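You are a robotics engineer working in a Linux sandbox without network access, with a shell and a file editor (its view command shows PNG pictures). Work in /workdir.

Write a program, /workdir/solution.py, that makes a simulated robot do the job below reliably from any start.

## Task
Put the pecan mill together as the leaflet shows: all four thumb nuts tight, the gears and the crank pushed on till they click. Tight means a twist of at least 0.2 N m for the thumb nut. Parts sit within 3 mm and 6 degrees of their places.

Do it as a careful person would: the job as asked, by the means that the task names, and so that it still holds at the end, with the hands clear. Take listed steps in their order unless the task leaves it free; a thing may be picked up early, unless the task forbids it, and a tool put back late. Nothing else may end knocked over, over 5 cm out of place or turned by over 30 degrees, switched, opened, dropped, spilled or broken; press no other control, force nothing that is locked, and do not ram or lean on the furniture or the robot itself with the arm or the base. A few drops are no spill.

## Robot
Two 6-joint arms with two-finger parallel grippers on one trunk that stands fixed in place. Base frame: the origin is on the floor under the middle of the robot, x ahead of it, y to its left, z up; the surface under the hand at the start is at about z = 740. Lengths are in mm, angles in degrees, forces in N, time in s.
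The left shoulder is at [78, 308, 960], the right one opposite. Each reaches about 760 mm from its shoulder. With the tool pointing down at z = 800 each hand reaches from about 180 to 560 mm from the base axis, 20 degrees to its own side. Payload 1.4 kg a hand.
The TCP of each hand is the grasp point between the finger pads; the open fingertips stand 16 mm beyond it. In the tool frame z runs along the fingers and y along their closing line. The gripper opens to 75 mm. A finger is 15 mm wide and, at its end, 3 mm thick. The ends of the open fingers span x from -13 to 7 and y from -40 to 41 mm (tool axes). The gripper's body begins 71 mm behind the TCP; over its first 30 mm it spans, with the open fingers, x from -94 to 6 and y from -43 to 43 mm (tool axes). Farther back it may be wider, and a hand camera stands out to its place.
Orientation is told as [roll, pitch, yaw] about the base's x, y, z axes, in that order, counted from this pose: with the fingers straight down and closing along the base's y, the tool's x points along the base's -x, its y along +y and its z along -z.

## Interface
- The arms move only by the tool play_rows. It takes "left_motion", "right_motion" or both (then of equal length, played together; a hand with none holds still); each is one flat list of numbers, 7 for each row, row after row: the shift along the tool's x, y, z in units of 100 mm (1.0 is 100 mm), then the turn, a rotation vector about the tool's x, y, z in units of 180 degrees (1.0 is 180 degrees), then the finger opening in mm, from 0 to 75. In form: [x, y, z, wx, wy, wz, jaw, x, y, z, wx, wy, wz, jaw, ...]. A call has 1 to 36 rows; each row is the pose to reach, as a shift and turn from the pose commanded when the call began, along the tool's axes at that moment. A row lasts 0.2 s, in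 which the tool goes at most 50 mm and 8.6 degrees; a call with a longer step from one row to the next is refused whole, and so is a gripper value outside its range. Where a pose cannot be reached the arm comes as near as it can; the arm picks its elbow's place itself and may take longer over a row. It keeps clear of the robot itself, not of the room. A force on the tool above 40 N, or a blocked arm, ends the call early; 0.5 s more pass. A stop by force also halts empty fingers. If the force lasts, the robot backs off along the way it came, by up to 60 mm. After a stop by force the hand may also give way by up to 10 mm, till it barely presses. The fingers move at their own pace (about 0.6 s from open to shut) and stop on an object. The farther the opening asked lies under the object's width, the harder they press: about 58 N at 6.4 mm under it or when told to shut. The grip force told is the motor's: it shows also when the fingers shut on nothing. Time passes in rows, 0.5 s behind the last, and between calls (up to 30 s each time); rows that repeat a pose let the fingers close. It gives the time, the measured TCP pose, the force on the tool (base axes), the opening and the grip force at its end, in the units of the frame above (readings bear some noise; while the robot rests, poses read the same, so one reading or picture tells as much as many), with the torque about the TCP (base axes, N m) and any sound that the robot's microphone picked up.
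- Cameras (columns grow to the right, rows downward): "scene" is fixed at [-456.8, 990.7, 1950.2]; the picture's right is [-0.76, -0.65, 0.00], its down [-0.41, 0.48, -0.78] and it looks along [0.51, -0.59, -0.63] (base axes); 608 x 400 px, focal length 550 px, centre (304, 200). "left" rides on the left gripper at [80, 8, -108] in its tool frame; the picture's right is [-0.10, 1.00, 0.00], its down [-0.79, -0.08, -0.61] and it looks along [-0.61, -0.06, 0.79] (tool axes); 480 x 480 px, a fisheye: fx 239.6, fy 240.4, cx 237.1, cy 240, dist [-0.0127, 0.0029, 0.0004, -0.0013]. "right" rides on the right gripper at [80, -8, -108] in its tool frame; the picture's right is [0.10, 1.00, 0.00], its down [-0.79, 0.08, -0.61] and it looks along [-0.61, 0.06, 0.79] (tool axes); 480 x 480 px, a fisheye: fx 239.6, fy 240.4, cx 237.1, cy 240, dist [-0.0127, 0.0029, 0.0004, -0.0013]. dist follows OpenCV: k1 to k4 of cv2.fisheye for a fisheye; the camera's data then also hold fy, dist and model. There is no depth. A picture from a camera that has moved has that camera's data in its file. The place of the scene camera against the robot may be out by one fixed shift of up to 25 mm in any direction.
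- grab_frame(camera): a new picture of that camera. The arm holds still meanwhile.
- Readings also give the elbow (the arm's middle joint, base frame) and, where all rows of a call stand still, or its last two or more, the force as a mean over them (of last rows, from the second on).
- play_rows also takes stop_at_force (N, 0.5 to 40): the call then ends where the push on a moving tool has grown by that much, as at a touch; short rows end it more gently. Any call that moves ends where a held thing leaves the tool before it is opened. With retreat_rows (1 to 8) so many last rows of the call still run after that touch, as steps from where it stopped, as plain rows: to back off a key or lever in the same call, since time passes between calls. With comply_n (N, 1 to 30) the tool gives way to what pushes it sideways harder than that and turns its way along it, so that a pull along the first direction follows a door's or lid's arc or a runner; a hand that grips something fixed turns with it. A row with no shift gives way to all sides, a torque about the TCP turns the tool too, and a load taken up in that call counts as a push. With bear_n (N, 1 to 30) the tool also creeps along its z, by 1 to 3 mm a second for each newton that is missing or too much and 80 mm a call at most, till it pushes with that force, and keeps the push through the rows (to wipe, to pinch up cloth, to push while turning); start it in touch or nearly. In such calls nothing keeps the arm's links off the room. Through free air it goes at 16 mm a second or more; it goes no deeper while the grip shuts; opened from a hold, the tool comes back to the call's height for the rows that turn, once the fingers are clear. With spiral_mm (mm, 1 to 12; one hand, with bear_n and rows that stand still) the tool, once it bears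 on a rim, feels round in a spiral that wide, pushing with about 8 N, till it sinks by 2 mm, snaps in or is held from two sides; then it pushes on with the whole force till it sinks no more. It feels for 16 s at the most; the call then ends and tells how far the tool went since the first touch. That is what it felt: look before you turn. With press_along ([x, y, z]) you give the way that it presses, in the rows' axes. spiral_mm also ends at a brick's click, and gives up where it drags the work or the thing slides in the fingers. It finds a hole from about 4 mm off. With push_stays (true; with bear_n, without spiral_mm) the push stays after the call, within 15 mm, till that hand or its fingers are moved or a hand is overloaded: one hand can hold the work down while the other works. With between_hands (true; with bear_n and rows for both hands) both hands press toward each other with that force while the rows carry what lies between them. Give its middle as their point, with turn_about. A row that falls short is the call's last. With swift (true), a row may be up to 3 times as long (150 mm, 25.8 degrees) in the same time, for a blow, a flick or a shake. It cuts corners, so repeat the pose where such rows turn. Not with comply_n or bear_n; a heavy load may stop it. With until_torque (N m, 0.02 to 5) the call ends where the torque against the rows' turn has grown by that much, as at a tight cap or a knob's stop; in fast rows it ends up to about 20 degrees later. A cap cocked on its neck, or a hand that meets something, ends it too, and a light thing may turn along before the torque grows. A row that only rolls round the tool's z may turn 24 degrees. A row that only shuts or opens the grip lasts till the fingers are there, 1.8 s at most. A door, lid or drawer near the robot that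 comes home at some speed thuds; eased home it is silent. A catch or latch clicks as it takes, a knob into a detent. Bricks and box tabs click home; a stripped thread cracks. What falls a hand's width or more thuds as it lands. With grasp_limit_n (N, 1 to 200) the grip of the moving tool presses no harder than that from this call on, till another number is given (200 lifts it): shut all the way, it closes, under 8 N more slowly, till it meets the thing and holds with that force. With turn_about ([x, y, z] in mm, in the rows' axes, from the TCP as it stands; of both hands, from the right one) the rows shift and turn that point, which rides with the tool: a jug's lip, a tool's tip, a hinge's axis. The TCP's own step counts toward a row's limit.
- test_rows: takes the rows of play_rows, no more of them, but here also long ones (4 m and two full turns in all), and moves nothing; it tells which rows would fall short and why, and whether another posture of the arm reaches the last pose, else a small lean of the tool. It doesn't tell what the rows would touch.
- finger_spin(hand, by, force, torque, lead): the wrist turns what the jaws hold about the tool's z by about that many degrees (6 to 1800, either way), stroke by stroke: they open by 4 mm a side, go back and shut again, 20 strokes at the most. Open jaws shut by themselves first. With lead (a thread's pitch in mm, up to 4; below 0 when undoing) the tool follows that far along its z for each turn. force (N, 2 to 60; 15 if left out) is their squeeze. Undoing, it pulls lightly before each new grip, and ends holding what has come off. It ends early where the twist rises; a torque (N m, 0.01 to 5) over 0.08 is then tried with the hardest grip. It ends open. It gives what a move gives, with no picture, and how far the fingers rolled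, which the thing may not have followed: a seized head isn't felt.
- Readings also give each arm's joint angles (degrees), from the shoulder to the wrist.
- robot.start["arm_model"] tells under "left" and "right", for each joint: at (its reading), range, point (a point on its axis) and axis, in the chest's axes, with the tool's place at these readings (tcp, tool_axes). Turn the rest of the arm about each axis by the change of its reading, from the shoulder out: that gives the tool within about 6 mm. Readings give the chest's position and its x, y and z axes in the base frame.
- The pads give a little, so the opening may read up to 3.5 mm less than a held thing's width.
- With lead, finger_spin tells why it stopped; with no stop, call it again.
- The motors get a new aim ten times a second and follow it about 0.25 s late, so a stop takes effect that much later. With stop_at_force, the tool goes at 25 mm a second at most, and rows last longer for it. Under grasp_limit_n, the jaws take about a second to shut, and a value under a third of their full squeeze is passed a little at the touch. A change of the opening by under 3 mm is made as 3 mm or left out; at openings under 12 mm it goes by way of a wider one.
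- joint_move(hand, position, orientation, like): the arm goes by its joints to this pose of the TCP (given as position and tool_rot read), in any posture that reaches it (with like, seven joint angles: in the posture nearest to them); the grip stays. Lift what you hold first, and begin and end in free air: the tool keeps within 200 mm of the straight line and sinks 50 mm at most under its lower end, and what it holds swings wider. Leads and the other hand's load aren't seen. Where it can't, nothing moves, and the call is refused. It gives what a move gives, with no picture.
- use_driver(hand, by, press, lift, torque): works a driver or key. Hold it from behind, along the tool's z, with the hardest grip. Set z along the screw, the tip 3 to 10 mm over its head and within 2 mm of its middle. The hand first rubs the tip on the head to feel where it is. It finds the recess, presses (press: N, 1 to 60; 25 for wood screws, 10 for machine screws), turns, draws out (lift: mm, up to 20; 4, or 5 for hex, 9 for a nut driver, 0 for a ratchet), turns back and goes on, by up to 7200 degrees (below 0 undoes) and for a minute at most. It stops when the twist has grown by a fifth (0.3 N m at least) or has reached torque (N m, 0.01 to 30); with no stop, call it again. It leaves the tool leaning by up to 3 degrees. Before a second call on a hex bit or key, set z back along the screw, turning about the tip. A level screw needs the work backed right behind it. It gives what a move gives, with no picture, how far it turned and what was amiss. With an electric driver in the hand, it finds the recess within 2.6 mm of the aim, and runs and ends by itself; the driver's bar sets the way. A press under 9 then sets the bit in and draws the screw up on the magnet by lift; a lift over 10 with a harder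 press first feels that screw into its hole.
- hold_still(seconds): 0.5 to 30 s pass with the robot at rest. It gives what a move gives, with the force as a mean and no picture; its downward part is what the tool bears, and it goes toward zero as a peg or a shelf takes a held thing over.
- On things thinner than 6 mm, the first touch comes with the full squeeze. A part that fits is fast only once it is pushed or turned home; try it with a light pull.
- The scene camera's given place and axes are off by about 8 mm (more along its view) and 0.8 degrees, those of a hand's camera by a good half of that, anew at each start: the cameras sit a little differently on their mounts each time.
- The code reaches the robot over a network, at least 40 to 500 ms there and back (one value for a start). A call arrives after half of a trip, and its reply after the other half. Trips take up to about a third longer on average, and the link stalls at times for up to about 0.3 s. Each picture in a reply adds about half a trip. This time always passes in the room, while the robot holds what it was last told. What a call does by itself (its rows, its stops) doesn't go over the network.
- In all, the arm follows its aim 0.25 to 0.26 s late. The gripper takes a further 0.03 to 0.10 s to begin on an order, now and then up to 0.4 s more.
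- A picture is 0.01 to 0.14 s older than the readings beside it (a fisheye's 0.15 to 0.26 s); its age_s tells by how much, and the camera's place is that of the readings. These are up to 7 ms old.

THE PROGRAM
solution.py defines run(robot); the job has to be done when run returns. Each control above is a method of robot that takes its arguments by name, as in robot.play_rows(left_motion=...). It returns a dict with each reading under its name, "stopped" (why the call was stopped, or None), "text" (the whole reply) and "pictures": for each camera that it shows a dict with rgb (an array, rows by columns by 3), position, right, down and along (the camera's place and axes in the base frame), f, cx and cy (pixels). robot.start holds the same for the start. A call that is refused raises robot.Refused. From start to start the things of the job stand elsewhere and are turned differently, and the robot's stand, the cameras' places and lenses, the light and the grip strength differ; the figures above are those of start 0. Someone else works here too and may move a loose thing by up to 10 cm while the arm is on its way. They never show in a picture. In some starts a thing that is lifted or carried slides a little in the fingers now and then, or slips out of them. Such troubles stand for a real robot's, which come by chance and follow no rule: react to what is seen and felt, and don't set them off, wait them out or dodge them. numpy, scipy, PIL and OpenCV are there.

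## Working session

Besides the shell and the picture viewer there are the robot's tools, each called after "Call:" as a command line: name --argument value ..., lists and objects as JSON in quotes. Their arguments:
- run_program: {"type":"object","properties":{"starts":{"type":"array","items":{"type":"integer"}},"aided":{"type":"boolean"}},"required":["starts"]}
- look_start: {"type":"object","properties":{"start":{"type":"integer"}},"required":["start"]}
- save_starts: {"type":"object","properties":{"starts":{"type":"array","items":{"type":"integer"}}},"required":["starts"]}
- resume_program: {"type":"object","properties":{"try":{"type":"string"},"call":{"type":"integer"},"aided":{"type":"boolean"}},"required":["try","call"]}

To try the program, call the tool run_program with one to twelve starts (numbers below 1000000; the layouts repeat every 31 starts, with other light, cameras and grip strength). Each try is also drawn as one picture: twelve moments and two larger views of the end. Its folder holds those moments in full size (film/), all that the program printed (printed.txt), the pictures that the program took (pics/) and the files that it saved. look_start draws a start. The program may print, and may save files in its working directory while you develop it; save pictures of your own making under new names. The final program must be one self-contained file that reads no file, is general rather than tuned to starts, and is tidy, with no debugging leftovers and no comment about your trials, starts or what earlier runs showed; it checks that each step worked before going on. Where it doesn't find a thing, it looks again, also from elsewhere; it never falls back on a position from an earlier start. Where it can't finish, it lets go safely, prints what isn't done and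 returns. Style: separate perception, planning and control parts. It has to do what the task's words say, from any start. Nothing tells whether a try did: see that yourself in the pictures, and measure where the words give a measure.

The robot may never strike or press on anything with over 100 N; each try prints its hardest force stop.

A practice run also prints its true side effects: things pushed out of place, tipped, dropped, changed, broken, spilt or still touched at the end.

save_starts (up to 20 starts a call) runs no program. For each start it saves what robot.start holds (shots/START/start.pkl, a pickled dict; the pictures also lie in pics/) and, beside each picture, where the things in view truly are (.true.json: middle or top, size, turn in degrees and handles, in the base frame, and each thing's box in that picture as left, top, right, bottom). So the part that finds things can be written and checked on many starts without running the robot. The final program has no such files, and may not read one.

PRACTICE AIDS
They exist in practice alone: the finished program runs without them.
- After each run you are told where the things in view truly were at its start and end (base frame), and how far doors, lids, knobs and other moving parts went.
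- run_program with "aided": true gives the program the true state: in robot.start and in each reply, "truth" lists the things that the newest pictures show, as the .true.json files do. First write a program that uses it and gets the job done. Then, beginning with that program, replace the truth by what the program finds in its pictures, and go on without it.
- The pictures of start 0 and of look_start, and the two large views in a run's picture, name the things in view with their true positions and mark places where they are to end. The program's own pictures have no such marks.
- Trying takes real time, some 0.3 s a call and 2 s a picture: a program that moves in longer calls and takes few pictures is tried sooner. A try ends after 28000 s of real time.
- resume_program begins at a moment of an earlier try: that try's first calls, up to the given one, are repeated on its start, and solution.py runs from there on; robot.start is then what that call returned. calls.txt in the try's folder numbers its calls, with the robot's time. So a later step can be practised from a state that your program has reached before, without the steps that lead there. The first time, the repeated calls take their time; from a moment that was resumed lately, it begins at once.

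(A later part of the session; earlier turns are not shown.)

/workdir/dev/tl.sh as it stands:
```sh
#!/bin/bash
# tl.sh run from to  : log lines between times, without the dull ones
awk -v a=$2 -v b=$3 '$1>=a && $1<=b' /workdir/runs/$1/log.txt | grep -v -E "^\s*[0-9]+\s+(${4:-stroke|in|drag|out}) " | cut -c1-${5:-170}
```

```bash
cd /workdir; for n in 131 132 133 134 135 136 137 138 139 140 141 142; do echo "== $n $(wc -l < runs/041_start$n/log.txt)"; grep TROUBLE runs/041_start$n/log.txt | cut -c1-130 | awk '{t=$1; $1="";$2=""; print t, $0}' | head -40 | cut -c1-110; done | head -250
```

```text
== 131 591
1589   the left arm is too short @put_in>insert>arrive>glide>follow>straining
1632   the left arm is too short @put_in>insert>arrive>glide>follow>straining
1806   the right arm is too short @put_in>insert>glide>follow>straining
2048   the left arm stopped: stopped in row 16 (left hand): the held thing left the tool; the commanded pose i
2304   the left arm stopped: stopped in row 12 (left hand): the held thing left the tool; the commanded pose i
2604   the blue bearing has slid in the fingers @put_in>insert>take_aim
2614   the left arm stopped: stopped in row 3 (left hand): the held thing left the tool; the commanded pose is
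2848   the blue bearing is not where it was @put_in>fetch>take>close_in
3172   the blue bearing has slid in the fingers @put_in>insert>take_aim
== 132 871
890   the white bearing does not go in @put_in>insert
2044   the right arm is too short @screw_down>run_down>make>follow>straining
2077   the thumb nut does not come tight @screw_down
2105   the thumb nut does not come tight @screw_down
2134   the thumb nut does not come tight @screw_down
2162   the thumb nut does not come tight @screw_down
2190   the thumb nut does not come tight @screw_down
2218   the thumb nut does not come tight @screw_down
2245   the thumb nut does not come tight @screw_down
2280   the thumb nut does not come tight @screw_down
2314   the thumb nut does not come tight @screw_down
2630   the thumb nut is not where it was @put_in>fetch>take>close_in
3116   the right arm stopped: stopped in row 4 (right hand): the held thing left the tool; the commanded pose 
3168   the brass gear is not where it was @put_in>fetch>take>close_in
3218   the brass gear is not where it was @put_in>fetch>take>close_in
3267   the brass gear is not where it was @put_in>fetch>take>close_in
3316   the brass gear is not where it was @put_in>fetch>take>close_in
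3366   the brass gear is not where it was @put_in>fetch>take>close_in
3415   the brass gear is not where it was @put_in>fetch>take>close_in
3464   the brass gear is not where it was @put_in>fetch>take>close_in
3516   the brass gear lies a little elsewhere @put_in>fetch>take>close_in
3540   the fingers have missed the brass gear @put_in>fetch>take>seize
3684   the crank does not click @put_in>press_home
3888   the crank does not click @put_in>press_home
== 133 685
2646   the left arm stopped: out of reach @put_in>press_home>park>go>travel>follow>play
2729   the right arm stopped: out of reach @put_in>insert>arrive>glide>follow>play
2729   the right hand finds no way @put_in>fetch>regrasp>lay_down>go
2747   the right arm stopped: stopped in row 24 (right hand): the held thing left the tool; the commanded pose
3321   the black gear is not to be found @put_in>fetch
3594   the black gear is not to be found @put_in>fetch
3904   the black gear is not to be found @put_in>fetch
4162   the black gear is not to be found @put_in>fetch
4459   the black gear is not to be found @put_in>fetch
4760   the black gear is not to be found @put_in>fetch
4760   no hand reaches the brass gear's place @put_in>fetch>make_way
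4782   the mill is not where it was @recover>stand_mill>drag>grasp_mill>look_at_mill
== 134 657
728   the silver roller has slid in the fingers @put_in>insert>take_aim
747   the silver roller has slid in the fingers @put_in>insert>take_aim
760   the right arm is too short @put_in>insert>arrive>glide>follow>straining
968   the left arm stopped: stopped in row 10 (left hand): the held thing left the tool; the commanded pose is
1339   the thumb nut lies a little elsewhere @put_in>fetch>take>close_in
2680   the hopper lid is not where it was @put_in>fetch>take>close_in
2706   the hopper lid is not where it was @put_in>fetch>take>close_in
2734   the hopper lid is not where it was @put_in>fetch>take>close_in
2762   the hopper lid is not where it was @put_in>fetch>take>close_in
2790   the hopper lid is not where it was @put_in>fetch>take>close_in
2818   the hopper lid is not where it was @put_in>fetch>take>close_in
2846   the hopper lid is not where it was @put_in>fetch>take>close_in
2874   the hopper lid is not where it was @put_in>fetch>take>close_in
2902   the hopper lid is not where it was @put_in>fetch>take>close_in
2929   the hopper lid is not where it was @put_in>fetch>take>close_in
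== 135 524
1206   the thumb nut is not where it was
1834   the black roller has slid in the fingers @put_in>insert>take_aim
3658   the thumb nut is not to be found @put_in>fetch
3947   the thumb nut is not to be found @put_in>fetch
4251   the thumb nut is not to be found @put_in>fetch
4541   the thumb nut is not to be found @put_in>fetch
== 136 908
540   the thumb nut is not where it was
730   the left arm is too short @put_in>insert>arrive>glide>follow>straining
1221   the black roller is not where it was @put_in>fetch>take>close_in
1324   the silver roller is not where it was @put_in>fetch>take>close_in
1493   the blue bearing lies a little elsewhere @put_in>fetch>take>close_in
2235   the thumb nut does not come tight @screw_down
2383   the thumb nut sits askew in the right hand @put_in>insert>take_aim>check_hold
2432   no hand can bring the thumb nut to its place @put_in>fetch>make_way
2788   the thumb nut has not stayed in its place @put_in>confirm
3469   the black gear sits askew in the left hand @put_in>insert>take_aim>check_hold
3589   the black gear sits askew in the left hand @put_in>fetch>take>check_hold
3895   the left arm stopped: out of reach @put_in>fetch>take>feel_down>glide>follow>play
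3931   the brass gear sits askew in the left hand @put_in>fetch>take>check_hold
4064   the fingers have missed the brass gear @put_in>fetch>take>seize
4094   the fingers have missed the brass gear @put_in>fetch>take>seize
4126   the fingers have missed the brass gear @put_in>fetch>take>seize
4156   the fingers have missed the brass gear @put_in>fetch>take>seize
4185   the fingers have missed the brass gear @put_in>fetch>take>seize
4216   the fingers have missed the brass gear @put_in>fetch>take>seize
4246   the fingers have missed the brass gear @put_in>fetch>take>seize
4280   the fingers have missed the brass gear @put_in>fetch>take>seize
4313   the fingers have missed the crank @put_in>fetch>take>seize
4506   the crank does not click @put_in>press_home
4708   the crank does not click @put_in>press_home
== 137 798
581   the catch box does not slide home @slide_box_home
653   the left arm is too short @put_in>insert>arrive>glide>follow>straining
707   the left arm is too short @put_in>insert>arrive>glide>follow>straining
842   the white bearing is not where it was @put_in>fetch>regrasp>hand_over>close_in
851   the white bearing is not where it was @put_in>fetch>regrasp>hand_over>close_in
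859   the white bearing is not where it was @put_in>fetch>regrasp>hand_over>close_in
1060   the right arm is too short @put_in>insert>arrive>glide>follow>straining
1136   the fingers have missed the silver roller @put_in>fetch>take>seize
2582   the thumb nut sits askew in the right hand @put_in>insert>take_aim>check_hold
3107   the black gear sits askew in the right hand @put_in>fetch>make_way>move_aside>take>check_hold
3990   no good grip on the thumb nut is to be had @put_in>fetch
4485   the left arm stopped: stopped in row 17 (left hand): the held thing left the tool; the commanded pose i
4555   no hand can bring the thumb nut to its place @put_in>fetch>make_way
4642   the right arm stopped: stopped in row 6 (right hand): the arm was blocked; the commanded pose is now th
4644   no hand can bring the thumb nut to its place @put_in>fetch>make_way
== 138 643
215   the black gear sits askew in the right hand @stand_mill>move_aside>take>check_hold
330   the black gear sits askew in the right hand @stand_mill>move_aside>take>check_hold
439   the black gear sits askew in the right hand @stand_mill>move_aside>take>check_hold
920   the black roller has slid in the fingers @put_in>insert>take_aim
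== 139 547
480   the fingers have missed the brass gear @stand_mill>move_aside>take>seize
636   the left arm stopped: stopped in row 5 (left hand): the held thing left the tool; the commanded pose is 
758   the fingers have missed the catch box @put_in>fetch>take>seize
762   the catch box is not where it was @put_in>fetch>take>close_in
816   the catch box is not where it was @put_in>fetch>take>close_in
871   the catch box is not where it was @put_in>fetch>take>close_in
929   the catch box is not where it was @put_in>fetch>take>close_in
997   the catch box is not where it was @put_in>fetch>take>close_in
1106   the catch box lies a little elsewhere @put_in>fetch>take>close_in
1129   the fingers have missed the catch box @put_in>fetch>take>seize
1133   the catch box is not where it was @put_in>fetch>take>close_in
1135   the catch box lies a little elsewhere @slide_box_home>put_in>fetch>take>close_in
1157   the fingers have missed the catch box @slide_box_home>put_in>fetch>take>seize
1160   the catch box lies a little elsewhere @slide_box_home>put_in>fetch>take>close_in
1183   the fingers have missed the catch box @slide_box_home>put_in>fetch>take>seize
1186   the catch box lies a little elsewhere @slide_box_home>put_in>fetch>take>close_in
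1208   the fingers have missed the catch box @slide_box_home>put_in>fetch>take>seize
1212   the catch box lies a little elsewhere @slide_box_home>put_in>fetch>take>close_in
1234   the fingers have missed the catch box @slide_box_home>put_in>fetch>take>seize
1238   the catch box lies a little elsewhere @slide_box_home>put_in>fetch>take>close_in
1260   the fingers have missed the catch box @slide_box_home>put_in>fetch>take>seize
1336   the left arm is too short @put_in>fetch>take>glide>follow>straining
1882   the fingers have missed the hopper @put_in>fetch>take>seize
1890   the hopper lies a little elsewhere @put_in>fetch>take>close_in
1914   the fingers have missed the hopper @put_in>fetch>take>seize
1922   the hopper lies a little elsewhere @put_in>fetch>take>close_in
1946   the fingers have missed the hopper @put_in>fetch>take>seize
1951   the hopper lies a little elsewhere @put_in>fetch>take>close_in
2336   the thumb nut is not where it was @put_in>fetch>take>close_in
3039   the thumb nut is not where it was @screw_down
3223   the right arm stopped: stopped in row 8 (right hand): the arm was blocked (hand on something outside); 
3227   the thumb nut is not where it was @screw_down>put_in>fetch>take>close_in
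3466   the right arm stopped: stopped in row 9 (right hand): the force on the tool passed its limit at 45 N (t
3473   the right arm stopped: stopped in row 6 (right hand): the arm was blocked; the commanded pose is now th
3480   the right arm is too short @screw_down>put_in>fetch>take>feel_down>arrive>glide>follow>straining
3505   the right arm stopped: stopped in row 36 (right hand): the arm was blocked; the commanded pose is now t
3525   the right arm stopped: out of reach @screw_down>put_in>fetch>make_way>rake_in>close_in>go>retrace>trave
3542   the right arm stopped: out of reach @screw_down>put_in>fetch>make_way>rake_in>close_in>go>travel>follow
3565   the right arm stopped: stopped in row 35 (right hand): the arm was blocked; the commanded pose is now t
== 140 886
208   the catch box is not where it was @stand_mill>move_aside>take>close_in
504   no good grip on the catch box is to be had @put_in>fetch
2250   the fingers have missed the thumb nut @put_in>fetch>take>seize
3261   the fingers have missed the crank @put_in>fetch>take>seize
3288   the fingers have missed the crank @put_in>fetch>take>seize
3312   the fingers have missed the crank @put_in>fetch>take>seize
3333   the fingers have missed the crank @put_in>fetch>take>seize
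3354   the fingers have missed the crank @put_in>fetch>take>seize
3375   the fingers have missed the crank @put_in>fetch>take>seize
3396   the fingers have missed the crank @put_in>fetch>take>seize
3418   the fingers have missed the crank @put_in>fetch>take>seize
3439   the fingers have missed the crank @put_in>fetch>take>seize
3460   the fingers have missed the crank @put_in>fetch>take>seize
3484   the fingers have missed the finger guard @put_in>fetch>take>seize
3507   the fingers have missed the finger guard @put_in>fetch>take>seize
3528   the fingers have missed the finger guard @put_in>fetch>take>seize
3552   the fingers have missed the finger guard @put_in>fetch>take>seize
3574   the fingers have missed the finger guard @put_in>fetch>take>seize
3597   the fingers have missed the finger guard @put_in>fetch>take>seize
3619   the fingers have missed the finger guard @put_in>fetch>take>seize
3642   the fingers have missed the finger guard @put_in>fetch>take>seize
3664   the fingers have missed the finger guard @put_in>fetch>take>seize
3687   the fingers have missed the finger guard @put_in>fetch>take>seize
3692   the hopper lid is not where it was @put_in>fetch>take>close_in
3723   the fingers have missed the hopper lid @put_in>fetch>take>seize
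3744   the fingers have missed the hopper lid @put_in>fetch>take>seize
3751   the hopper lid is not where it was @put_in>fetch>take>close_in
3788   the fingers have missed the hopper lid @put_in>fetch>take>seize
3809   the fingers have missed the hopper lid @put_in>fetch>take>seize
3815   the hopper lid is not where it was @put_in>fetch>take>close_in
3852   the fingers have missed the hopper lid @put_in>fetch>take>seize
3873   the fingers have missed the hopper lid @put_in>fetch>take>seize
3879   the hopper lid is not where it was @put_in>fetch>take>close_in
== 141 816
733   the left arm stopped: stopped in row 6 (left hand): the held thing left the tool; the commanded pose is 
1836   the left arm stopped: stopped in row 5 (left hand): the held thing left the tool; the commanded pose is
2141   the thumb nut lies a little elsewhere @put_in>fetch>take>close_in
2146   the thumb nut lies a little elsewhere @put_in>fetch>take>close_in
2182   the thumb nut sits askew in the left hand @put_in>insert>take_aim>check_hold
3292   the black gear sits askew in the left hand @put_in>fetch>take>check_hold
3394   the black gear sits askew in the left hand @put_in>fetch>take>check_hold
3620   the black gear does not click @put_in>press_home
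3781   the fingers have missed the mill @put_in>press_home>press_against>grasp_mill
3825   the fingers have missed the mill @put_in>press_home>press_against>grasp_mill
3870   the fingers have missed the mill @put_in>press_home>press_against>grasp_mill
3871   the left hand finds no way @recover>put_back>go
4059   the fingers have missed the mill @put_in>press_home>press_against>grasp_mill
4104   the fingers have missed the mill @put_in>press_home>press_against>grasp_mill
4106   the left hand finds no way @recover>put_back>go
4267   the brass gear does not click @put_in>press_home
4281   the left arm stopped: stopped in row 26 (left hand): the held thing left the tool; the commanded pose i
4391   the left arm stopped: stopped in row 7 (left hand): the held thing left the tool; the commanded pose is
4576   the left arm stopped: out of reach @put_in>fetch>take>call>park>go>travel>follow>play
4604   the fingers have missed the crank @put_in>fetch>take>seize
4634   the fingers have missed the crank @put_in>fetch>take>seize
4665   the fingers have missed the crank @put_in>fetch>take>seize
4695   the fingers have missed the crank @put_in>fetch>take>seize
4717   the fingers have missed the crank @put_in>fetch>take>seize
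4784   the crank lies a little elsewhere @put_in>fetch>take>close_in
== 142 673
1124   the left arm stopped: out of reach @put_in>fetch>take>feel_down>glide>follow>play
1142   the left arm stopped: out of reach @put_in>fetch>take>feel_down>glide>follow>play
2478   the black gear sits askew in the right hand @put_in>fetch>take>check_hold
2621   the black gear sits askew in the right hand @put_in>fetch>take>check_hold
2766   the black gear sits askew in the right hand @put_in>fetch>take>check_hold
```

```bash
cd /workdir; dev/tl.sh 041_start140 3130 3320 "stroke|in|drag|out" 200; echo; dev/tl.sh 041_start140 3460 3490 "stroke" 200;  dev/tl.sh 041_start140 3686 3730 "stroke" 200
```

```text
 3136   probe 0 25.6 [1.7 -2.0 -4.9]
 3148   probe 0 9.2 [0.7 -0.7 -7.2]
 3153   braces 9 short 0.1 
 3160   mill left 0.75 [3.2 0.2 2.0 0.4 -0.6 0.7]
 3169   press 8 True [0.7 -0.4 0.2] [-7.5 6.2 -0.5] [-2.2 2.9 -3.9] 
 3171   press 12 True [1.6 -1.2 0.0] [-9.4 5.2 -1.0] [-2.1 2.8 -3.6] 
 3172   STOP left at [28.1 34.1 72.4 63.9 78.3 89.2] rows [28.4 38.3 76.3 74.6 83.7 87.5] [28.5 38.4 76.7 78.1 83.5 86.8] [left hand out of reach, approached as far as the arm can: row 2 (row 2: the a
 3181   STOP left at [27.8 39.3 61.2 76.2 80.3 88.0] rows [26.6 28.5 63.9 74.0 77.6 87.4] [32.0 10.9 62.3 73.5 71.8 -38.8] [left hand out of reach, approached as far as the arm can: row 1 (row 1: join
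 3186   STOP left at [26.9 35.5 60.2 84.5 80.3 86.7] rows [26.7 33.0 63.0 76.6 78.3 87.2] [26.9 35.9 60.3 84.3 80.2 86.8] [left hand out of reach, approached as far as the arm can: row 1 (row 1: joint
 3192   mill left 0.75 [2.7 0.2 2.7 0.4 -0.2 0.5]
 3201   press 8 True [1.8 -1.5 0.9] [-6.2 2.6 -0.5] [-3.5 1.3 -3.2] 
 3202   STOP right at [60.1 45.9 77.8 59.2 149.0 88.0] rows [57.4 45.4 78.1 59.0 155.8 87.6] [56.5 45.4 78.1 59.1 158.0 87.5] [right hand out of reach, approached as far as the arm can: row 1 (row 1: 
 3211   press 8 False [-0.4 0.2 0.6] [-11.7 8.3 -1.2] [-0.1 -0.1 0.4] 
 3213   STOP right at [59.7 45.6 78.7 57.8 149.6 86.4] rows [56.9 45.4 78.2 58.2 156.2 86.7] [55.9 45.4 78.2 58.2 158.4 86.7] [right hand out of reach, approached as far as the arm can: row 4 (row 4: 
 3228   mill right 0.7 [2.8 2.9 3.3 0.2 -0.0 1.9]
 3228   confirm brass gear 1.19 [-0.7 0.4 -0.2 2.4 -1.6 -0.4] [TRUE [[20.0 -62.7 114.0] -180 90 [830.0 879.0]]]
 3228 STEP 21 putting the crank in calls 1289 cpu 170
 3228 take crank [296.0 -140.0 751.0] -1 cost 6.0 jaw 25.2 z [-0.2 0.0 -1.0]
 3244   see crank 1.46 [0.2 -0.9 -1.3 -0.4 -0.1 -0.0]
 3246   see crank 1.49 [0.1 -0.9 -0.7 -0.2 -0.2 -0.0]
 3257   missed [-56.9 -9.5 -51.5 -3.2 -11.1 5.6]
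 3261 TROUBLE the fingers have missed the crank @put_in>fetch>take>seize
 3263 take crank [298.0 -139.0 751.0] -1 cost 5.6 jaw 35 z [0.2 0.5 -0.8]
 3271   see crank 1.06 [0.0 1.0 -1.6 0.6 0.2 -0.2]
 3274   see crank 1.15 [-0.1 -0.5 -1.4 0.2 0.3 -0.6]
 3284   missed [-1.3 -59.1 -40.9 12.3 0.9 -2.6]
 3288 TROUBLE the fingers have missed the crank @put_in>fetch>take>seize
 3290 take crank [299.0 -136.0 751.0] -1 cost 8.5 jaw 35 z [0.2 0.5 -0.8]
 3295   see crank 1.17 [-1.0 -1.2 2.9 -0.2 0.4 -0.4]
 3297   see crank 1.16 [0.0 0.6 -2.0 0.3 0.2 -0.1]
 3308   missed [-2.9 -58.6 -42.5 12.3 1.0 -2.7]
 3312 TROUBLE the fingers have missed the crank @put_in>fetch>take>seize
 3314 take crank [299.0 -137.0 752.0] -1 cost 12.5 jaw 35 z [0.2 0.5 -0.8]
 3316   see crank 1.16 [-0.6 0.4 1.3 0.1 0.2 -0.2]
 3319   see crank 1.15 [0.1 -0.4 -1.3 -0.1 0.1 -0.1]

 3460 TROUBLE the fingers have missed the crank @put_in>fetch>take>seize
 3460 FAILED putting the crank in the fingers have missed the crank
 3460 STEP 22 putting the finger guard in calls 1409 cpu 187
 3460 take finger guard [427.0 -344.0 740.0] -1 cost 1.3 jaw 27.6 z [0.3 -0.4 -0.9]
 3467   see finger guard 1.6 [-1.1 -0.4 0.2 -0.3 0.3 -0.5]
 3470   see finger guard 1.58 [0.4 -0.2 0.2 -0.4 0.2 0.1]
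 3480   missed [-81.4 -5.8 -37.9 -2.2 -10.2 6.7]
 3484 TROUBLE the fingers have missed the finger guard @put_in>fetch>take>seize
 3486 take finger guard [427.0 -345.0 740.0] -1 cost 1.3 jaw 27.6 z [0.4 0.3 -0.9]
 3490   see finger guard 1.6 [-1.2 -0.7 -0.2 -0.1 -0.1 0.2]
 3687 TROUBLE the fingers have missed the finger guard @put_in>fetch>take>seize
 3687 FAILED putting the finger guard in the fingers have missed the finger guard
 3687 STEP 23 putting the hopper lid in calls 1528 cpu 191
 3687 take hopper lid [688.0 -504.0 740.0] -1 cost 1.5 jaw 38 z [0.7 -0.4 -0.6]
 3692   see hopper lid 0.62 [-13.3 4.9 0.2 0.1 0.1 1.0]
 3692 TROUBLE the hopper lid is not where it was @put_in>fetch>take>close_in
 3702 search 0 3 [[hopper lid [686.0 -502.0 740.0] 1.07]] doubtful []
 3702 take hopper lid [686.0 -502.0 740.0] -1 cost 1.4 jaw 38 z [0.7 -0.4 -0.6]
 3706   see hopper lid 1.36 [-5.8 2.5 -0.6 0.0 0.1 0.3]
 3709   see hopper lid 1.1 [-2.3 -2.6 -0.2 -0.0 0.0 -0.5]
 3719   missed [-140.4 -41.7 -61.4 1.7 -13.0 3.9]
 3723 TROUBLE the fingers have missed the hopper lid @put_in>fetch>take>seize
 3725 take hopper lid [678.0 -502.0 739.0] -1 cost 2.0 jaw 38 z [0.8 0.0 -0.6]
 3727   see hopper lid 1.26 [1.8 -2.3 -0.1 -0.3 -0.0 0.6]
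 3730   see hopper lid 1.25 [0.8 2.2 -0.0 0.1 -0.0 0.5]
```

```bash
cd /workdir; cat src/40_arms.py src/44_sights.py; cat dev/w.py
```

```text
# ---------------------------------------------------------------- the arms: kinematics and calibration

SIDES = {"left": 1, "right": -1}
OPEN = 75.0
LIMITS = np.array([[-148, 173], [-46, 118], [2, 175], [-88, 88], [2, 178], [-118, 118]], float)
UPPER_ARM, FOREARM, FOREARM_BEND, WRIST, MOTOR = 264.0, 252.24, np.radians(13.76), 74.0, 72.0
TOOL_OUT, TOOL_ASIDE = 166.0, 44.0


def arm_base(side):
    return np.array([60.0, 300.0 * side, 960.0])


def chain(side, joints):
    """For joint angles: the places of shoulder, elbow, wrist bend, wrist centre and wrist motor, and the tool's pose."""
    swing_, shoulder, elbow, bend, wave, roll = np.moveaxis(np.radians(joints), -1, 0)[..., None]
    out = np.cos(swing_) * X - side * np.sin(swing_) * Y

    def lean(angle):
        return out * np.sin(angle) + Z * np.cos(angle)

    pitch = shoulder + elbow + bend
    links = np.cumsum([arm_base(side) + 20 * out, UPPER_ARM * lean(shoulder), FOREARM * lean(shoulder + elbow - FOREARM_BEND),
                       WRIST * lean(pitch), MOTOR * lean(pitch - np.pi / 2)], axis=0)
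    z = lean(pitch) * np.sin(wave) - side * np.cross(Z, out) * np.cos(wave)
    x = lean(pitch + np.pi / 2)
    x = x * np.cos(roll) - side * np.cross(z, x) * np.sin(roll)
    tool = np.zeros(x.shape[:-1] + (4, 4))
    tool[..., :3, :] = np.stack([x, np.cross(z, x), z, links[3] + TOOL_OUT * z + TOOL_ASIDE * x], axis=-1)
    tool[..., 3, 3] = 1
    return np.moveaxis(links, 0, -2), tool


def solve(side, tool):
    """Joint angles for tool poses; not a number where the arm is too short."""
    x, z = tool[..., :3, 0], tool[..., :3, 2]
    wrist = tool[..., :3, 3] - TOOL_OUT * z - TOOL_ASIDE * x - arm_base(side)
    out = unit(wrist * (1, 1, 0))
    pitch = np.arctan2(np.sum(z * out, -1), z[..., 2]) % (2 * np.pi)
    wave = np.arccos(np.clip(-side * np.sum(z * np.cross(Z, out), -1), -1, 1))
    u, v = np.sum(wrist * out, -1) - 20 - WRIST * np.sin(pitch), wrist[..., 2] - WRIST * np.cos(pitch)
    cosine = (u * u + v * v - UPPER_ARM ** 2 - FOREARM ** 2) / (2 * UPPER_ARM * FOREARM)
    fold = np.arccos(np.where(abs(cosine) <= 1, cosine, np.nan))
    shoulder = np.arctan2(u, v) - np.arctan2(FOREARM * np.sin(fold), UPPER_ARM + FOREARM * np.cos(fold))
    elbow = fold + FOREARM_BEND
    x0 = out * np.cos(pitch)[..., None] - Z * np.sin(pitch)[..., None]
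    roll = np.arctan2(np.sum(np.cross(x0, x) * z, -1), np.sum(x0 * x, -1))
    swing_ = np.arctan2(-side * out[..., 1], out[..., 0])
    return np.degrees(np.stack([swing_, shoulder, elbow, pitch - shoulder - elbow, wave, -side * roll], axis=-1))


def leeway(joints):
    """Degrees left to the nearest joint limit or to the stretched elbow."""
    room = np.minimum(joints - LIMITS[:, 0], LIMITS[:, 1] - joints)
    room[..., 2] = np.minimum(room[..., 2], (joints[..., 2] - 18) / 2)
    return np.nan_to_num(room.min(axis=-1), nan=-99.0)


def jacobian(side, joints):
    """Shift (m) and turn (rad) of the tool, in base axes, for each radian of each joint."""
    tools = chain(side, joints + np.vstack([np.zeros(6), 0.01 * np.eye(6)]))[1]
    turns = Rotation.from_matrix(tools[1:, :3, :3] @ tools[0, :3, :3].T).as_rotvec()
    return np.c_[(tools[1:, :3, 3] - tools[0, :3, 3]) / 1000, turns].T / np.radians(0.01)


class Arm:
    """Where a hand truly is for given readings. Its errors: joint offsets, two sags and a step of the tool."""

    EXPECTED = np.r_[0, -0.3, -1.6, 0, 0, 0, 0.25, 1.4, np.zeros(6)]
    DOUBT = np.r_[1.5, 1.5, 1.5, 2.5, 2.5, 2.5, 0.15, 0.5, 1.0, 0.7, 1.0, 0.2, 0.2, 0.3]

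    def __init__(self, side, mount):
        self.side, self.errors = side, self.EXPECTED.copy()
        self.told_mount = self.mount = mount

    @staticmethod
    def _offsets(joints, errors):
        angles = np.radians(np.cumsum(joints[..., 1:4], axis=-1))
        fore = np.sin(angles[..., 1] - FOREARM_BEND) + 0.5 * np.sin(angles[..., 2]) * np.sin(np.radians(joints[..., 4]))
        offsets = np.zeros(joints.shape) + errors[:6]
        offsets[..., 1] += errors[6] * (1.5 * np.sin(angles[..., 0]) + fore)
        offsets[..., 2] += errors[7] * fore
        return offsets

    def tool(self, joints, errors=None):
        errors = self.errors if errors is None else errors
        return chain(self.side, joints + self._offsets(joints, errors))[1] @ step_pose(errors[8:])

    def joints(self, tool):
        true = solve(self.side, tool @ inv(step_pose(self.errors[8:])))
        return true - self._offsets(true - self._offsets(true, self.errors), self.errors)


def camera_doubt(place, millimetres, degrees):
    """The doubt about a thing's place, in its own axes, that comes from a doubt about the camera's."""
    carry = adjoint(inv(place))
    return carry @ spread(*[millimetres] * 3, *[degrees] * 3) @ carry.T


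def bench_doubt(place, sideways, upward, yaw, tilt=0.3):
    """The doubt, in its own axes, about the place of a thing that lies on the bench."""
    carry = adjoint(pose(rotation=place[:3, :3].T))
    return carry @ spread(sideways, sideways, upward, tilt, tilt, yaw) @ carry.T


def fit_noise(fit):
    """The doubt that a fit leaves, in the thing's axes: a thing's size tells its distance only roughly."""
    ray = inv(fit.place)[:3, 3]
    noise = inv(fit.info + 1e-4 * np.eye(6)) + camera_doubt(fit.place, 0.7, 0.2)
    noise[:3, :3] += np.outer(ray, ray) * (0.012 if fit.count > 300 else 0.04) ** 2
    return noise


def merge(place, doubt, measures):
    """The likeliest place for a guess and for measured places, each with its doubt; outliers count less."""
    steps = np.array([pose_step(inv(place) @ seen) for seen, _ in measures])
    weights, step = inv(np.array([noise for _, noise in measures])), np.zeros(6)
    for slack in (1e4, 100, 20, 10):
        counted = weights / (1 + np.einsum("ni,nij,nj->n", steps - step, weights, steps - step) / slack)[:, None, None]
        step = np.linalg.solve(inv(doubt) + counted.sum(axis=0), np.einsum("nij,nj->i", counted, steps))
    return place @ step_pose(step)


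class Landmark:
    """A thing at rest on the bench. Sightings may still shift it and turn it about the upright."""

    def __init__(self, place, height_doubt=0.3):
        self.first, self.step, self.doubt = place, np.zeros(4), np.array([40, 40, height_doubt, 15])

    def moved(self, step):
        return pose(self.first[:3, 3] + step[:3], turn(Z, step[3]) @ self.first[:3, :3])

    @property
    def place(self):
        return self.moved(self.step)


Sighting = namedtuple("Sighting", "arm joints landmark place weight")


class Calibration:
    """Fits both arms' errors and the landmarks' places to all sightings so far."""

    def __init__(self, arms):
        self.arms, self.sightings = list(arms), []
        self.doubts = {arm: spread(*Arm.DOUBT) for arm in arms}

    def add(self, view, landmark, fit):
        self.sightings.append(Sighting(view.arm, view.joints, landmark, fit.place, inv(fit_noise(fit))))

    def forget(self, landmark):
        self.sightings = [s for s in self.sightings if s.landmark is not landmark]

    @staticmethod
    def _cameras(arm, joints):
        """A camera's poses for the arm's errors as they are, and with each of them a little greater."""
        trials = arm.errors + 0.01 * np.eye(len(arm.errors) + 1)[:, 1:]
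        return np.array([arm.tool(joints, errors) for errors in trials]) @ arm.mount

    def solve(self, rounds=2):
        marks = list(dict.fromkeys(s.landmark for s in self.sightings))
        size = len(Arm.DOUBT)
        firm = np.concatenate([Arm.DOUBT] * 2 + [mark.doubt for mark in marks]) ** -2.0
        for _ in range(rounds):
            drift = np.concatenate([arm.errors - Arm.EXPECTED for arm in self.arms] + [mark.step for mark in marks])
            normal, pull = np.diag(firm), -firm * drift
            places = np.array([[mark.moved(mark.step + d) for d in 0.01 * np.eye(5)[:, 1:]] for mark in marks])
            for k, arm in enumerate(self.arms):
                seen = [s for s in self.sightings if s.arm is arm]
                if not seen:
                    continue
                which = np.array([marks.index(s.landmark) for s in seen])
                cameras = self._cameras(arm, np.array([s.joints for s in seen])) @ np.array([s.place for s in seen])
                there = inv(places[which]).swapaxes(0, 1)
                misses = pose_step(np.concatenate([there[0] @ cameras, there[1:] @ cameras[0]]))
                rates = ((misses[0] - misses[1:]) / 0.01).swapaxes(0, 1)
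                for s, index, miss, rate in zip(seen, which, misses[0], rates):
                    columns = np.r_[k * size:(k + 1) * size, 2 * size + 4 * index + np.arange(4)]
                    weighed = rate @ s.weight / (1 + miss @ s.weight @ miss / 10)
                    normal[np.ix_(columns, columns)] += weighed @ rate.T
                    pull[columns] += weighed @ miss
            doubt = inv(normal)
            step = doubt @ pull
            for k, arm in enumerate(self.arms):
                own = slice(k * size, (k + 1) * size)
                arm.errors, self.doubts[arm] = arm.errors + step[own], doubt[own, own]
            for mark, change in zip(marks, step[2 * size:].reshape(-1, 4)):
                mark.step = mark.step + change

    def doubt(self, view, place):
        """The doubt, in its own axes, about where a thing at a known place shows in a picture."""
        seen = inv(self._cameras(view.arm, view.joints)) @ place
        rates = pose_step(inv(seen[0]) @ seen[1:]) / 0.01
        return rates.T @ self.doubts[view.arm] @ rates + camera_doubt(seen[0], 0.8, 0.3)
# ---------------------------------------------------------------- perception: taking stock, and close looks

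def take_stock(views, wanted, bench, calibration, around=None, reach=220):
    """Looks for so many parts of each kind, all over the bench or round a spot.

    Returns the finds, and the spots at which something nearly matched.
    """
    things = [thing for thing in bench.things() if thing[0] is not CRADLE or not set(ROLLERS) & set(wanted)] + [(CHEST, np.eye(4))]
    window = () if around is None else (around[:2] - reach, around[:2] + reach)
    votes, found, doubtful = PaintVotes(views, [things[0], things[-1]], *window), [], []
    for kind, count in wanted.items():
        finds = find_parts(kind, count, kind in bench.handled, votes, views, things, calibration)
        sure = [find for find in finds if find.score > 1]
        found, things = found + sure, things + [(kind.shape, find.place) for find in sure]
        doubtful += [find.place[:3, 3] for find in finds if find.score <= 1]
    return found, doubtful


def settle(finds, calibration):
    """Calibrates the arms on found parts as well, and gives the places that follow."""
    marks = [Landmark(find.place, find.kind.lift) for find in finds]
    for mark, find in zip(marks, finds):
        for view, fit in find.sightings:
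            if fit.score > 0.45:
                calibration.add(view, mark, fit)
    calibration.solve(3)
    return [mark.place for mark in marks]


def least_seen(views, bench, count, around=None):
    """The free spots within reach, or round a spot, that the pictures show the worst."""
    grid, things = bench_grid(CELL, TABLE + 10)[:, :, 0], bench.things() + [(CHEST, np.eye(4))]
    seen = 0.0
    for view in views:
        points = apply(inv(view.camera), grid)
        seen = seen + view.sample(view.project(points), np.uint8(sight_lines(view, things))) / np.linalg.norm(points, axis=-1) ** 4
    near = np.min([np.linalg.norm(CELLS - arm_base(side)[:2], axis=-1) for side in SIGNS], axis=0) < 750
    near &= around is None or np.linalg.norm(CELLS - around[:2], axis=-1) < 170
    taken = np.any([footprint(thing) for thing in things[:-1]], axis=0)
    free = near & (distance_transform_edt(~bench.top) < 120 / CELL) & (distance_transform_edt(~taken) > 12 / CELL)
    seen = np.where(free & (bench.clutter[0][0].depth(grid.reshape(-1, 3) + 40 * Z).reshape(free.shape) > 0), seen, np.inf)
    for _ in range(count):
        spot = grid[np.unravel_index(seen.argmin(), seen.shape)]
        seen = np.where(np.linalg.norm(grid - spot, axis=-1) < 130, np.inf, seen)
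        yield spot


def sight_part(view, kind, place, things, doubt):
    """Where a part is, near a place, by one picture from close by; and how well it matches: above 1 is a match."""
    screens = screens_for(view, near_things(things, place[:3, 3]))
    fit = search_shape(view, kind.shape, inv(view.camera) @ place, doubt, screens, 24)
    score = (fit.score + 0.3 * paint_match(view, kind.shape, fit.place, screens)) / kind.pass_mark
    note(view, f"{kind.name} {score:.2f} {fit.count}", (kind.shape, fit.place, screens))  #D
    return merge(place, doubt, [(view.camera @ fit.place, fit_noise(fit))]), score


def sight_held(view, kind, tool, doubt, usual):
    """The hand's pose in the axes of the part that it holds, its match, and whether the part has slid in the fingers.

    The doubt says how far the given pose may be out along the camera's line of sight, and in its lean.
    """
    def doubts(across, along, lean):
        carry = adjoint(tool @ spin(Y, -36))
        return carry @ spread(across, 0.5, along, 1.5, lean, 1.5) @ carry.T

    guess, screens = inv(tool @ view.arm.mount), [view.hand]
    reaches, doubt = ((4, 3, 2), 0.25) if kind.small else ((10, 6, 3, 2), min(doubt, 1))
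    best = kept = fit_shape(view, kind.shape, guess, doubts(2, 1.4 * doubt, 3 * doubt), screens, reaches)
    for angle in (0, 12, -12, 24, -24, 36, -36)[:1 if kind.small else 7] if kept.score < 0.85 * usual else ():
        turned = inv(view.arm.mount) @ spin(Y, angle) @ inv(tool)
        slid = search_shape(view, kind.shape, turned, doubts(6, 0.5, 1) if kind.small else doubts(6, 6, 6), screens, 20)
        step = pose_step(view.arm.mount @ kept.place @ inv(view.arm.mount @ slid.place))
        if abs(step[1]) < 3 and np.linalg.norm(step[[0, 2, 4]]) > 3:
            best = max(best, slid._replace(score=slid.score - 0.08 - abs(angle) / 600), key=lambda fit: fit.score)
    return inv(view.arm.mount @ best.place), best.score, best is not kept


def sight_grip(view, kind, grip, tool, fingers, things):
    """The pose of another hand, which stands at a tool pose, in the axes of the part that it holds; and its match."""
    doubt = adjoint(grip) @ (spread(4, 2, 4, 1, 1, 1) if kind.small else spread(5, 1, 5, 1.5, 5, 1.5)) @ adjoint(grip).T
    seen, match = max((sight_part(view, kind, tool @ spin(Y, angle) @ inv(grip), things + [(fingers, tool)], doubt)
                       for angle in (0, 7, -7, 14, -14)[:1 if kind.small else 5]), key=lambda sight: sight[1])
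    return inv(seen) @ tool, match


FRAME_WITH_HOPPER = Shape(frame_pieces() + [piece.moved(shift(z=TOP)) for piece in hopper_pieces()], 4.0)


def sight_mill(view, bench, calibration, held=(), sideways=3.0, yaw=1.0):
    """Where the mill stands by one picture from close by, and how well it matches."""
    shape = FRAME_WITH_HOPPER if HOPPER_SEAT in bench.seated else FRAME
    screens = screens_for(view, near_things(bench.things(HOPPER_SEAT)[1:], bench.mill[:3, 3]) + list(held))
    guess, doubt = inv(view.camera) @ bench.mill, calibration.doubt(view, bench.mill) + bench_doubt(bench.mill, sideways, 0.5, yaw)
    fit = fit_shape(view, shape, guess, doubt, screens, (8, 5, 3, 2, 2))
    for angle in (0, -4 * yaw, 4 * yaw):
        if fit.score < 0.55:
            start = likely_shifts(view, shape, guess @ spin(Z, angle), screens, 36, 1)[0][0]
            fit = max(fit, fit_shape(view, shape, guess, 4 * doubt, screens, (10, 6, 3, 2, 2), start), key=lambda f: f.score)
    note(view, f"mill {fit.score:.2f} {fit.count}", (shape, fit.place, screens), *[(s, inv(view.camera) @ p, [view.hand]) for s, p in held])  #D
    return view.camera @ fit.place, fit.score
# dev wrapper
import pickle,time,traceback,glob,io,sys
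np.set_printoptions(precision=1,suppress=True,linewidth=250)
class DEV: calls=0; t=0; pics=0; shop=None; truth={}; resume=None; skip=(); aided=False; last=None
class DevStop(BaseException): pass
def count_call(reply):
    DEV.calls+=1
    if reply: DEV.t=reply['time']; DEV.t0=getattr(DEV,'t0',DEV.t)
    if reply and DEV.t-DEV.t0>getattr(DEV,'limit',2700): raise DevStop('time')
def _f(x):
    if isinstance(x,(list,tuple)): return '['+' '.join(_f(y) for y in x)+']'
    if isinstance(x,np.ndarray): return '['+' '.join(f'{v:.1f}' for v in x.ravel())+']'
    return str(x)
def log(*a,trace=False):
    s=f'{DEV.t:5.0f} '+' '.join(_f(x) for x in a)
    if trace: s+=' @'+'>'.join(f.name for f in traceback.extract_tb(sys.exc_info()[2])[1:])
    open('log.txt','a').write(s+'\n')
    if a[0]=='TROUBLE':
        DEV.troubles=getattr(DEV,'troubles',0)+1
        if DEV.troubles>getattr(DEV,'patience',9): raise DevStop('troubles')
def note(v,tag,*items):
    im=cv2.resize(np.clip(v.rgb[:,:,::-1]*1.15,0,255).astype(np.uint8),None,fx=2,fy=2,interpolation=cv2.INTER_CUBIC)
    for k,it in enumerate(items):
        p,t=visible_edges(v,it[0],it[1],it[2] if len(it)>2 else ())
        for u,w in (v.project(apply(it[1],p))+.5)*2-.5: cv2.circle(im,(int(u*8),int(w*8)),5,[(0,255,0),(255,255,0),(255,0,255)][k%3],-1,cv2.LINE_AA,3)
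    cv2.putText(im,f'{DEV.t:.0f} {tag}',(5,25),0,.8,(255,255,255),2); cv2.imwrite(f'n{DEV.t:04.0f}_{DEV.pics:03d}.jpg',im,[1,80]); DEV.pics+=1
def _truth(shop,names):
    if not DEV.aided: return []
    DEV.calls+=1; t=shop.link.robot.grab_frame(camera='scene')['truth']; t=t['things'] if isinstance(t,dict) else t
    return [x for x in t if any(n in x['name'] for n in names)]
def true_mill_now(shop): return [(t['centre'],t['yaw'],t['tilt']) for t in _truth(shop,['mill frame'])]
def true_seat(shop,seat,stop):
    T=_truth(shop,['mill frame',seat.kind.name]); f=[t for t in T if 'frame' in t['name']]
    if not f: return ''
    W=flat_pose(*f[0]['centre'][:2],f[0]['yaw'],740)@shift(0,4,0); want=apply(stop,seat.kind.shape.centre)
    c=[(apply(inv(W),t['centre']),round(wrap(t['yaw']-f[0]['yaw'])),t['tilt'],t['foot_top_z']) for t in T if t is not f[0]]
    return ['TRUE',min(c,key=lambda c:np.linalg.norm(c[0]-want))] if c else ''
def true_all(shop,kind): return [(t['centre'],t['yaw'],t['tilt']) for t in _truth(shop,[kind.name])]
def true_nut(shop,seat): return true_seat(shop,seat,seat.place)
def _named():
    G=globals(); N={n:v for n,v in G.items() if isinstance(v,(Kind,Seat,Shape))}
    for k,s in enumerate(LEAFLET): N[f'L{k}']=s
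    for n,v in list(N.items()):
        if isinstance(v,Kind): N[n+'.shape']=v.shape
    N.update({n:v for n,v in G.items() if isinstance(v,type)and v.__module__==Kind.__module__}); return N
def _save(shop,k):
    ids={id(v):n for n,v in _named().items()}; ids[id(shop.link.robot)]='robot'
    class P(pickle.Pickler):
        def persistent_id(s,o): return ids.get(id(o))
    r=shop.link.reply; shop.link.reply={k:v for k,v in r.items() if k not in('pictures','truth')}
    import zlib; b=io.BytesIO(); P(b).dump((shop,DEV.calls)); open(f'state{k:02d}.z','wb').write(zlib.compress(b.getvalue(),1)); shop.link.reply=r
def _load(robot,fn):
    import zlib; N=_named(); N['robot']=robot
    class U(pickle.Unpickler):
        def persistent_load(s,n): return N[n]
    return U(io.BytesIO(zlib.decompress(open(fn,'rb').read()))).load()
def dev_begin(robot,shop,left):
    DEV.aided='truth' in robot.start; DEV.n=len(left)
    if DEV.resume:
        run_,k=DEV.resume; shop,DEV.calls=_load(robot,glob.glob(f'/workdir/runs/{run_}*/state{k:02d}.z')[0]); left=left[k:]
    return shop,left
def dev_step(shop,left):
    while left[0][1].__name__ in DEV.skip and len(left)>1: left.pop(0)
    if DEV.n-len(left)==2 and getattr(DEV,'drops',0) and int(abs(sum(shop.link.robot.start['left_position']))*10)%DEV.drops==0: dev_drops(shop)
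    k=DEV.n-len(left); log('STEP',k,left[0][0],'calls',DEV.calls,'cpu',round(time.process_time()))
    if k: _save(shop,k)
    if k==getattr(DEV,'until',99): dev_end(shop); raise Trouble('dev stop')
def dev_drops(shop):
    b=shop.bench; _print('DROPTEST')
    for kind in (NUT,BLACK_GEAR,GUARD,NUT):
        try:
            cand=[(any_picks(shop.arms,p,b.obstacles(p)+b.clutter),p) for p in b.loose if p.kind is kind and p.place[2,2]>.99]
            holds=min((h for h,p in cand if h),key=lambda h:h[0].cost,default=None)
            if not holds: continue
            hand=take(shop,holds[0]); room=b.room([],footprint((LANE,b.mill))); ok=(CELLS[...,0]>300)&(CELLS[...,0]<560)&(abs(CELLS[...,1]-250*hand.side)<220)
            spot=CELLS[np.unravel_index((room*ok).argmax(),room.shape)]
            T=np.array([flat_pose(*spot,y,TABLE+95)@spin(X,a)@hand.hold.grip.tool for a in (110,80,60) for y in range(0,360,20)])
            s=strain(hand.arm,T[:,None],OPEN,b.obstacles()+b.clutter,8)+np.arange(len(T))//18*3
            if s.min()<np.inf: shop.go(hand,T[s.argmin()])
            log('DROP',kind.name,spot,s.argmin()//18); hand.grip(hand.width+15); hand.hold=None; hand.play([hand.aim]*8); log('  fell',true_all(shop,kind))
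            shop.search([hand.tool[:3,3]])
        except Trouble as e:
            log('DROPTROUBLE',e)
            with suppress(Trouble): recover(shop,e,1)
def dev_attempt(shop,left):
    try: attempt(shop,*left[0][1:])
    except Trouble as e:
        log('FAILED',left[0][0],e); _print('FAILED',left[0][0],str(e)[:80]); DEV.troubles=0; DEV.failed=getattr(DEV,'failed',0)+1
        if DEV.failed>2 or not shop.bench: raise
    left.pop(0); return True
def dev_end(shop):
    import resource; log('END cpu',round(time.process_time()),'MB',resource.getrusage(0).ru_maxrss//1024)
_print=print
def print(*a):
    if not str(a[0]).startswith('Trying'): _print(str(a[0])[:(160 if not str(a[0]).startswith(' ') else 700)])
_Shop=Shop; _run=run
def run(robot):
    global Shop
    if DEV.resume:
        i=Shop.__init__; Shop.__init__=lambda s,r:None
    try: _run(robot)
    except DevStop as e: log('DEVSTOP',e); print('DEVSTOP',e); dev_end(None)
    except Exception: log('CRASH',traceback.format_exc()); print(traceback.format_exc()[-600:])
```

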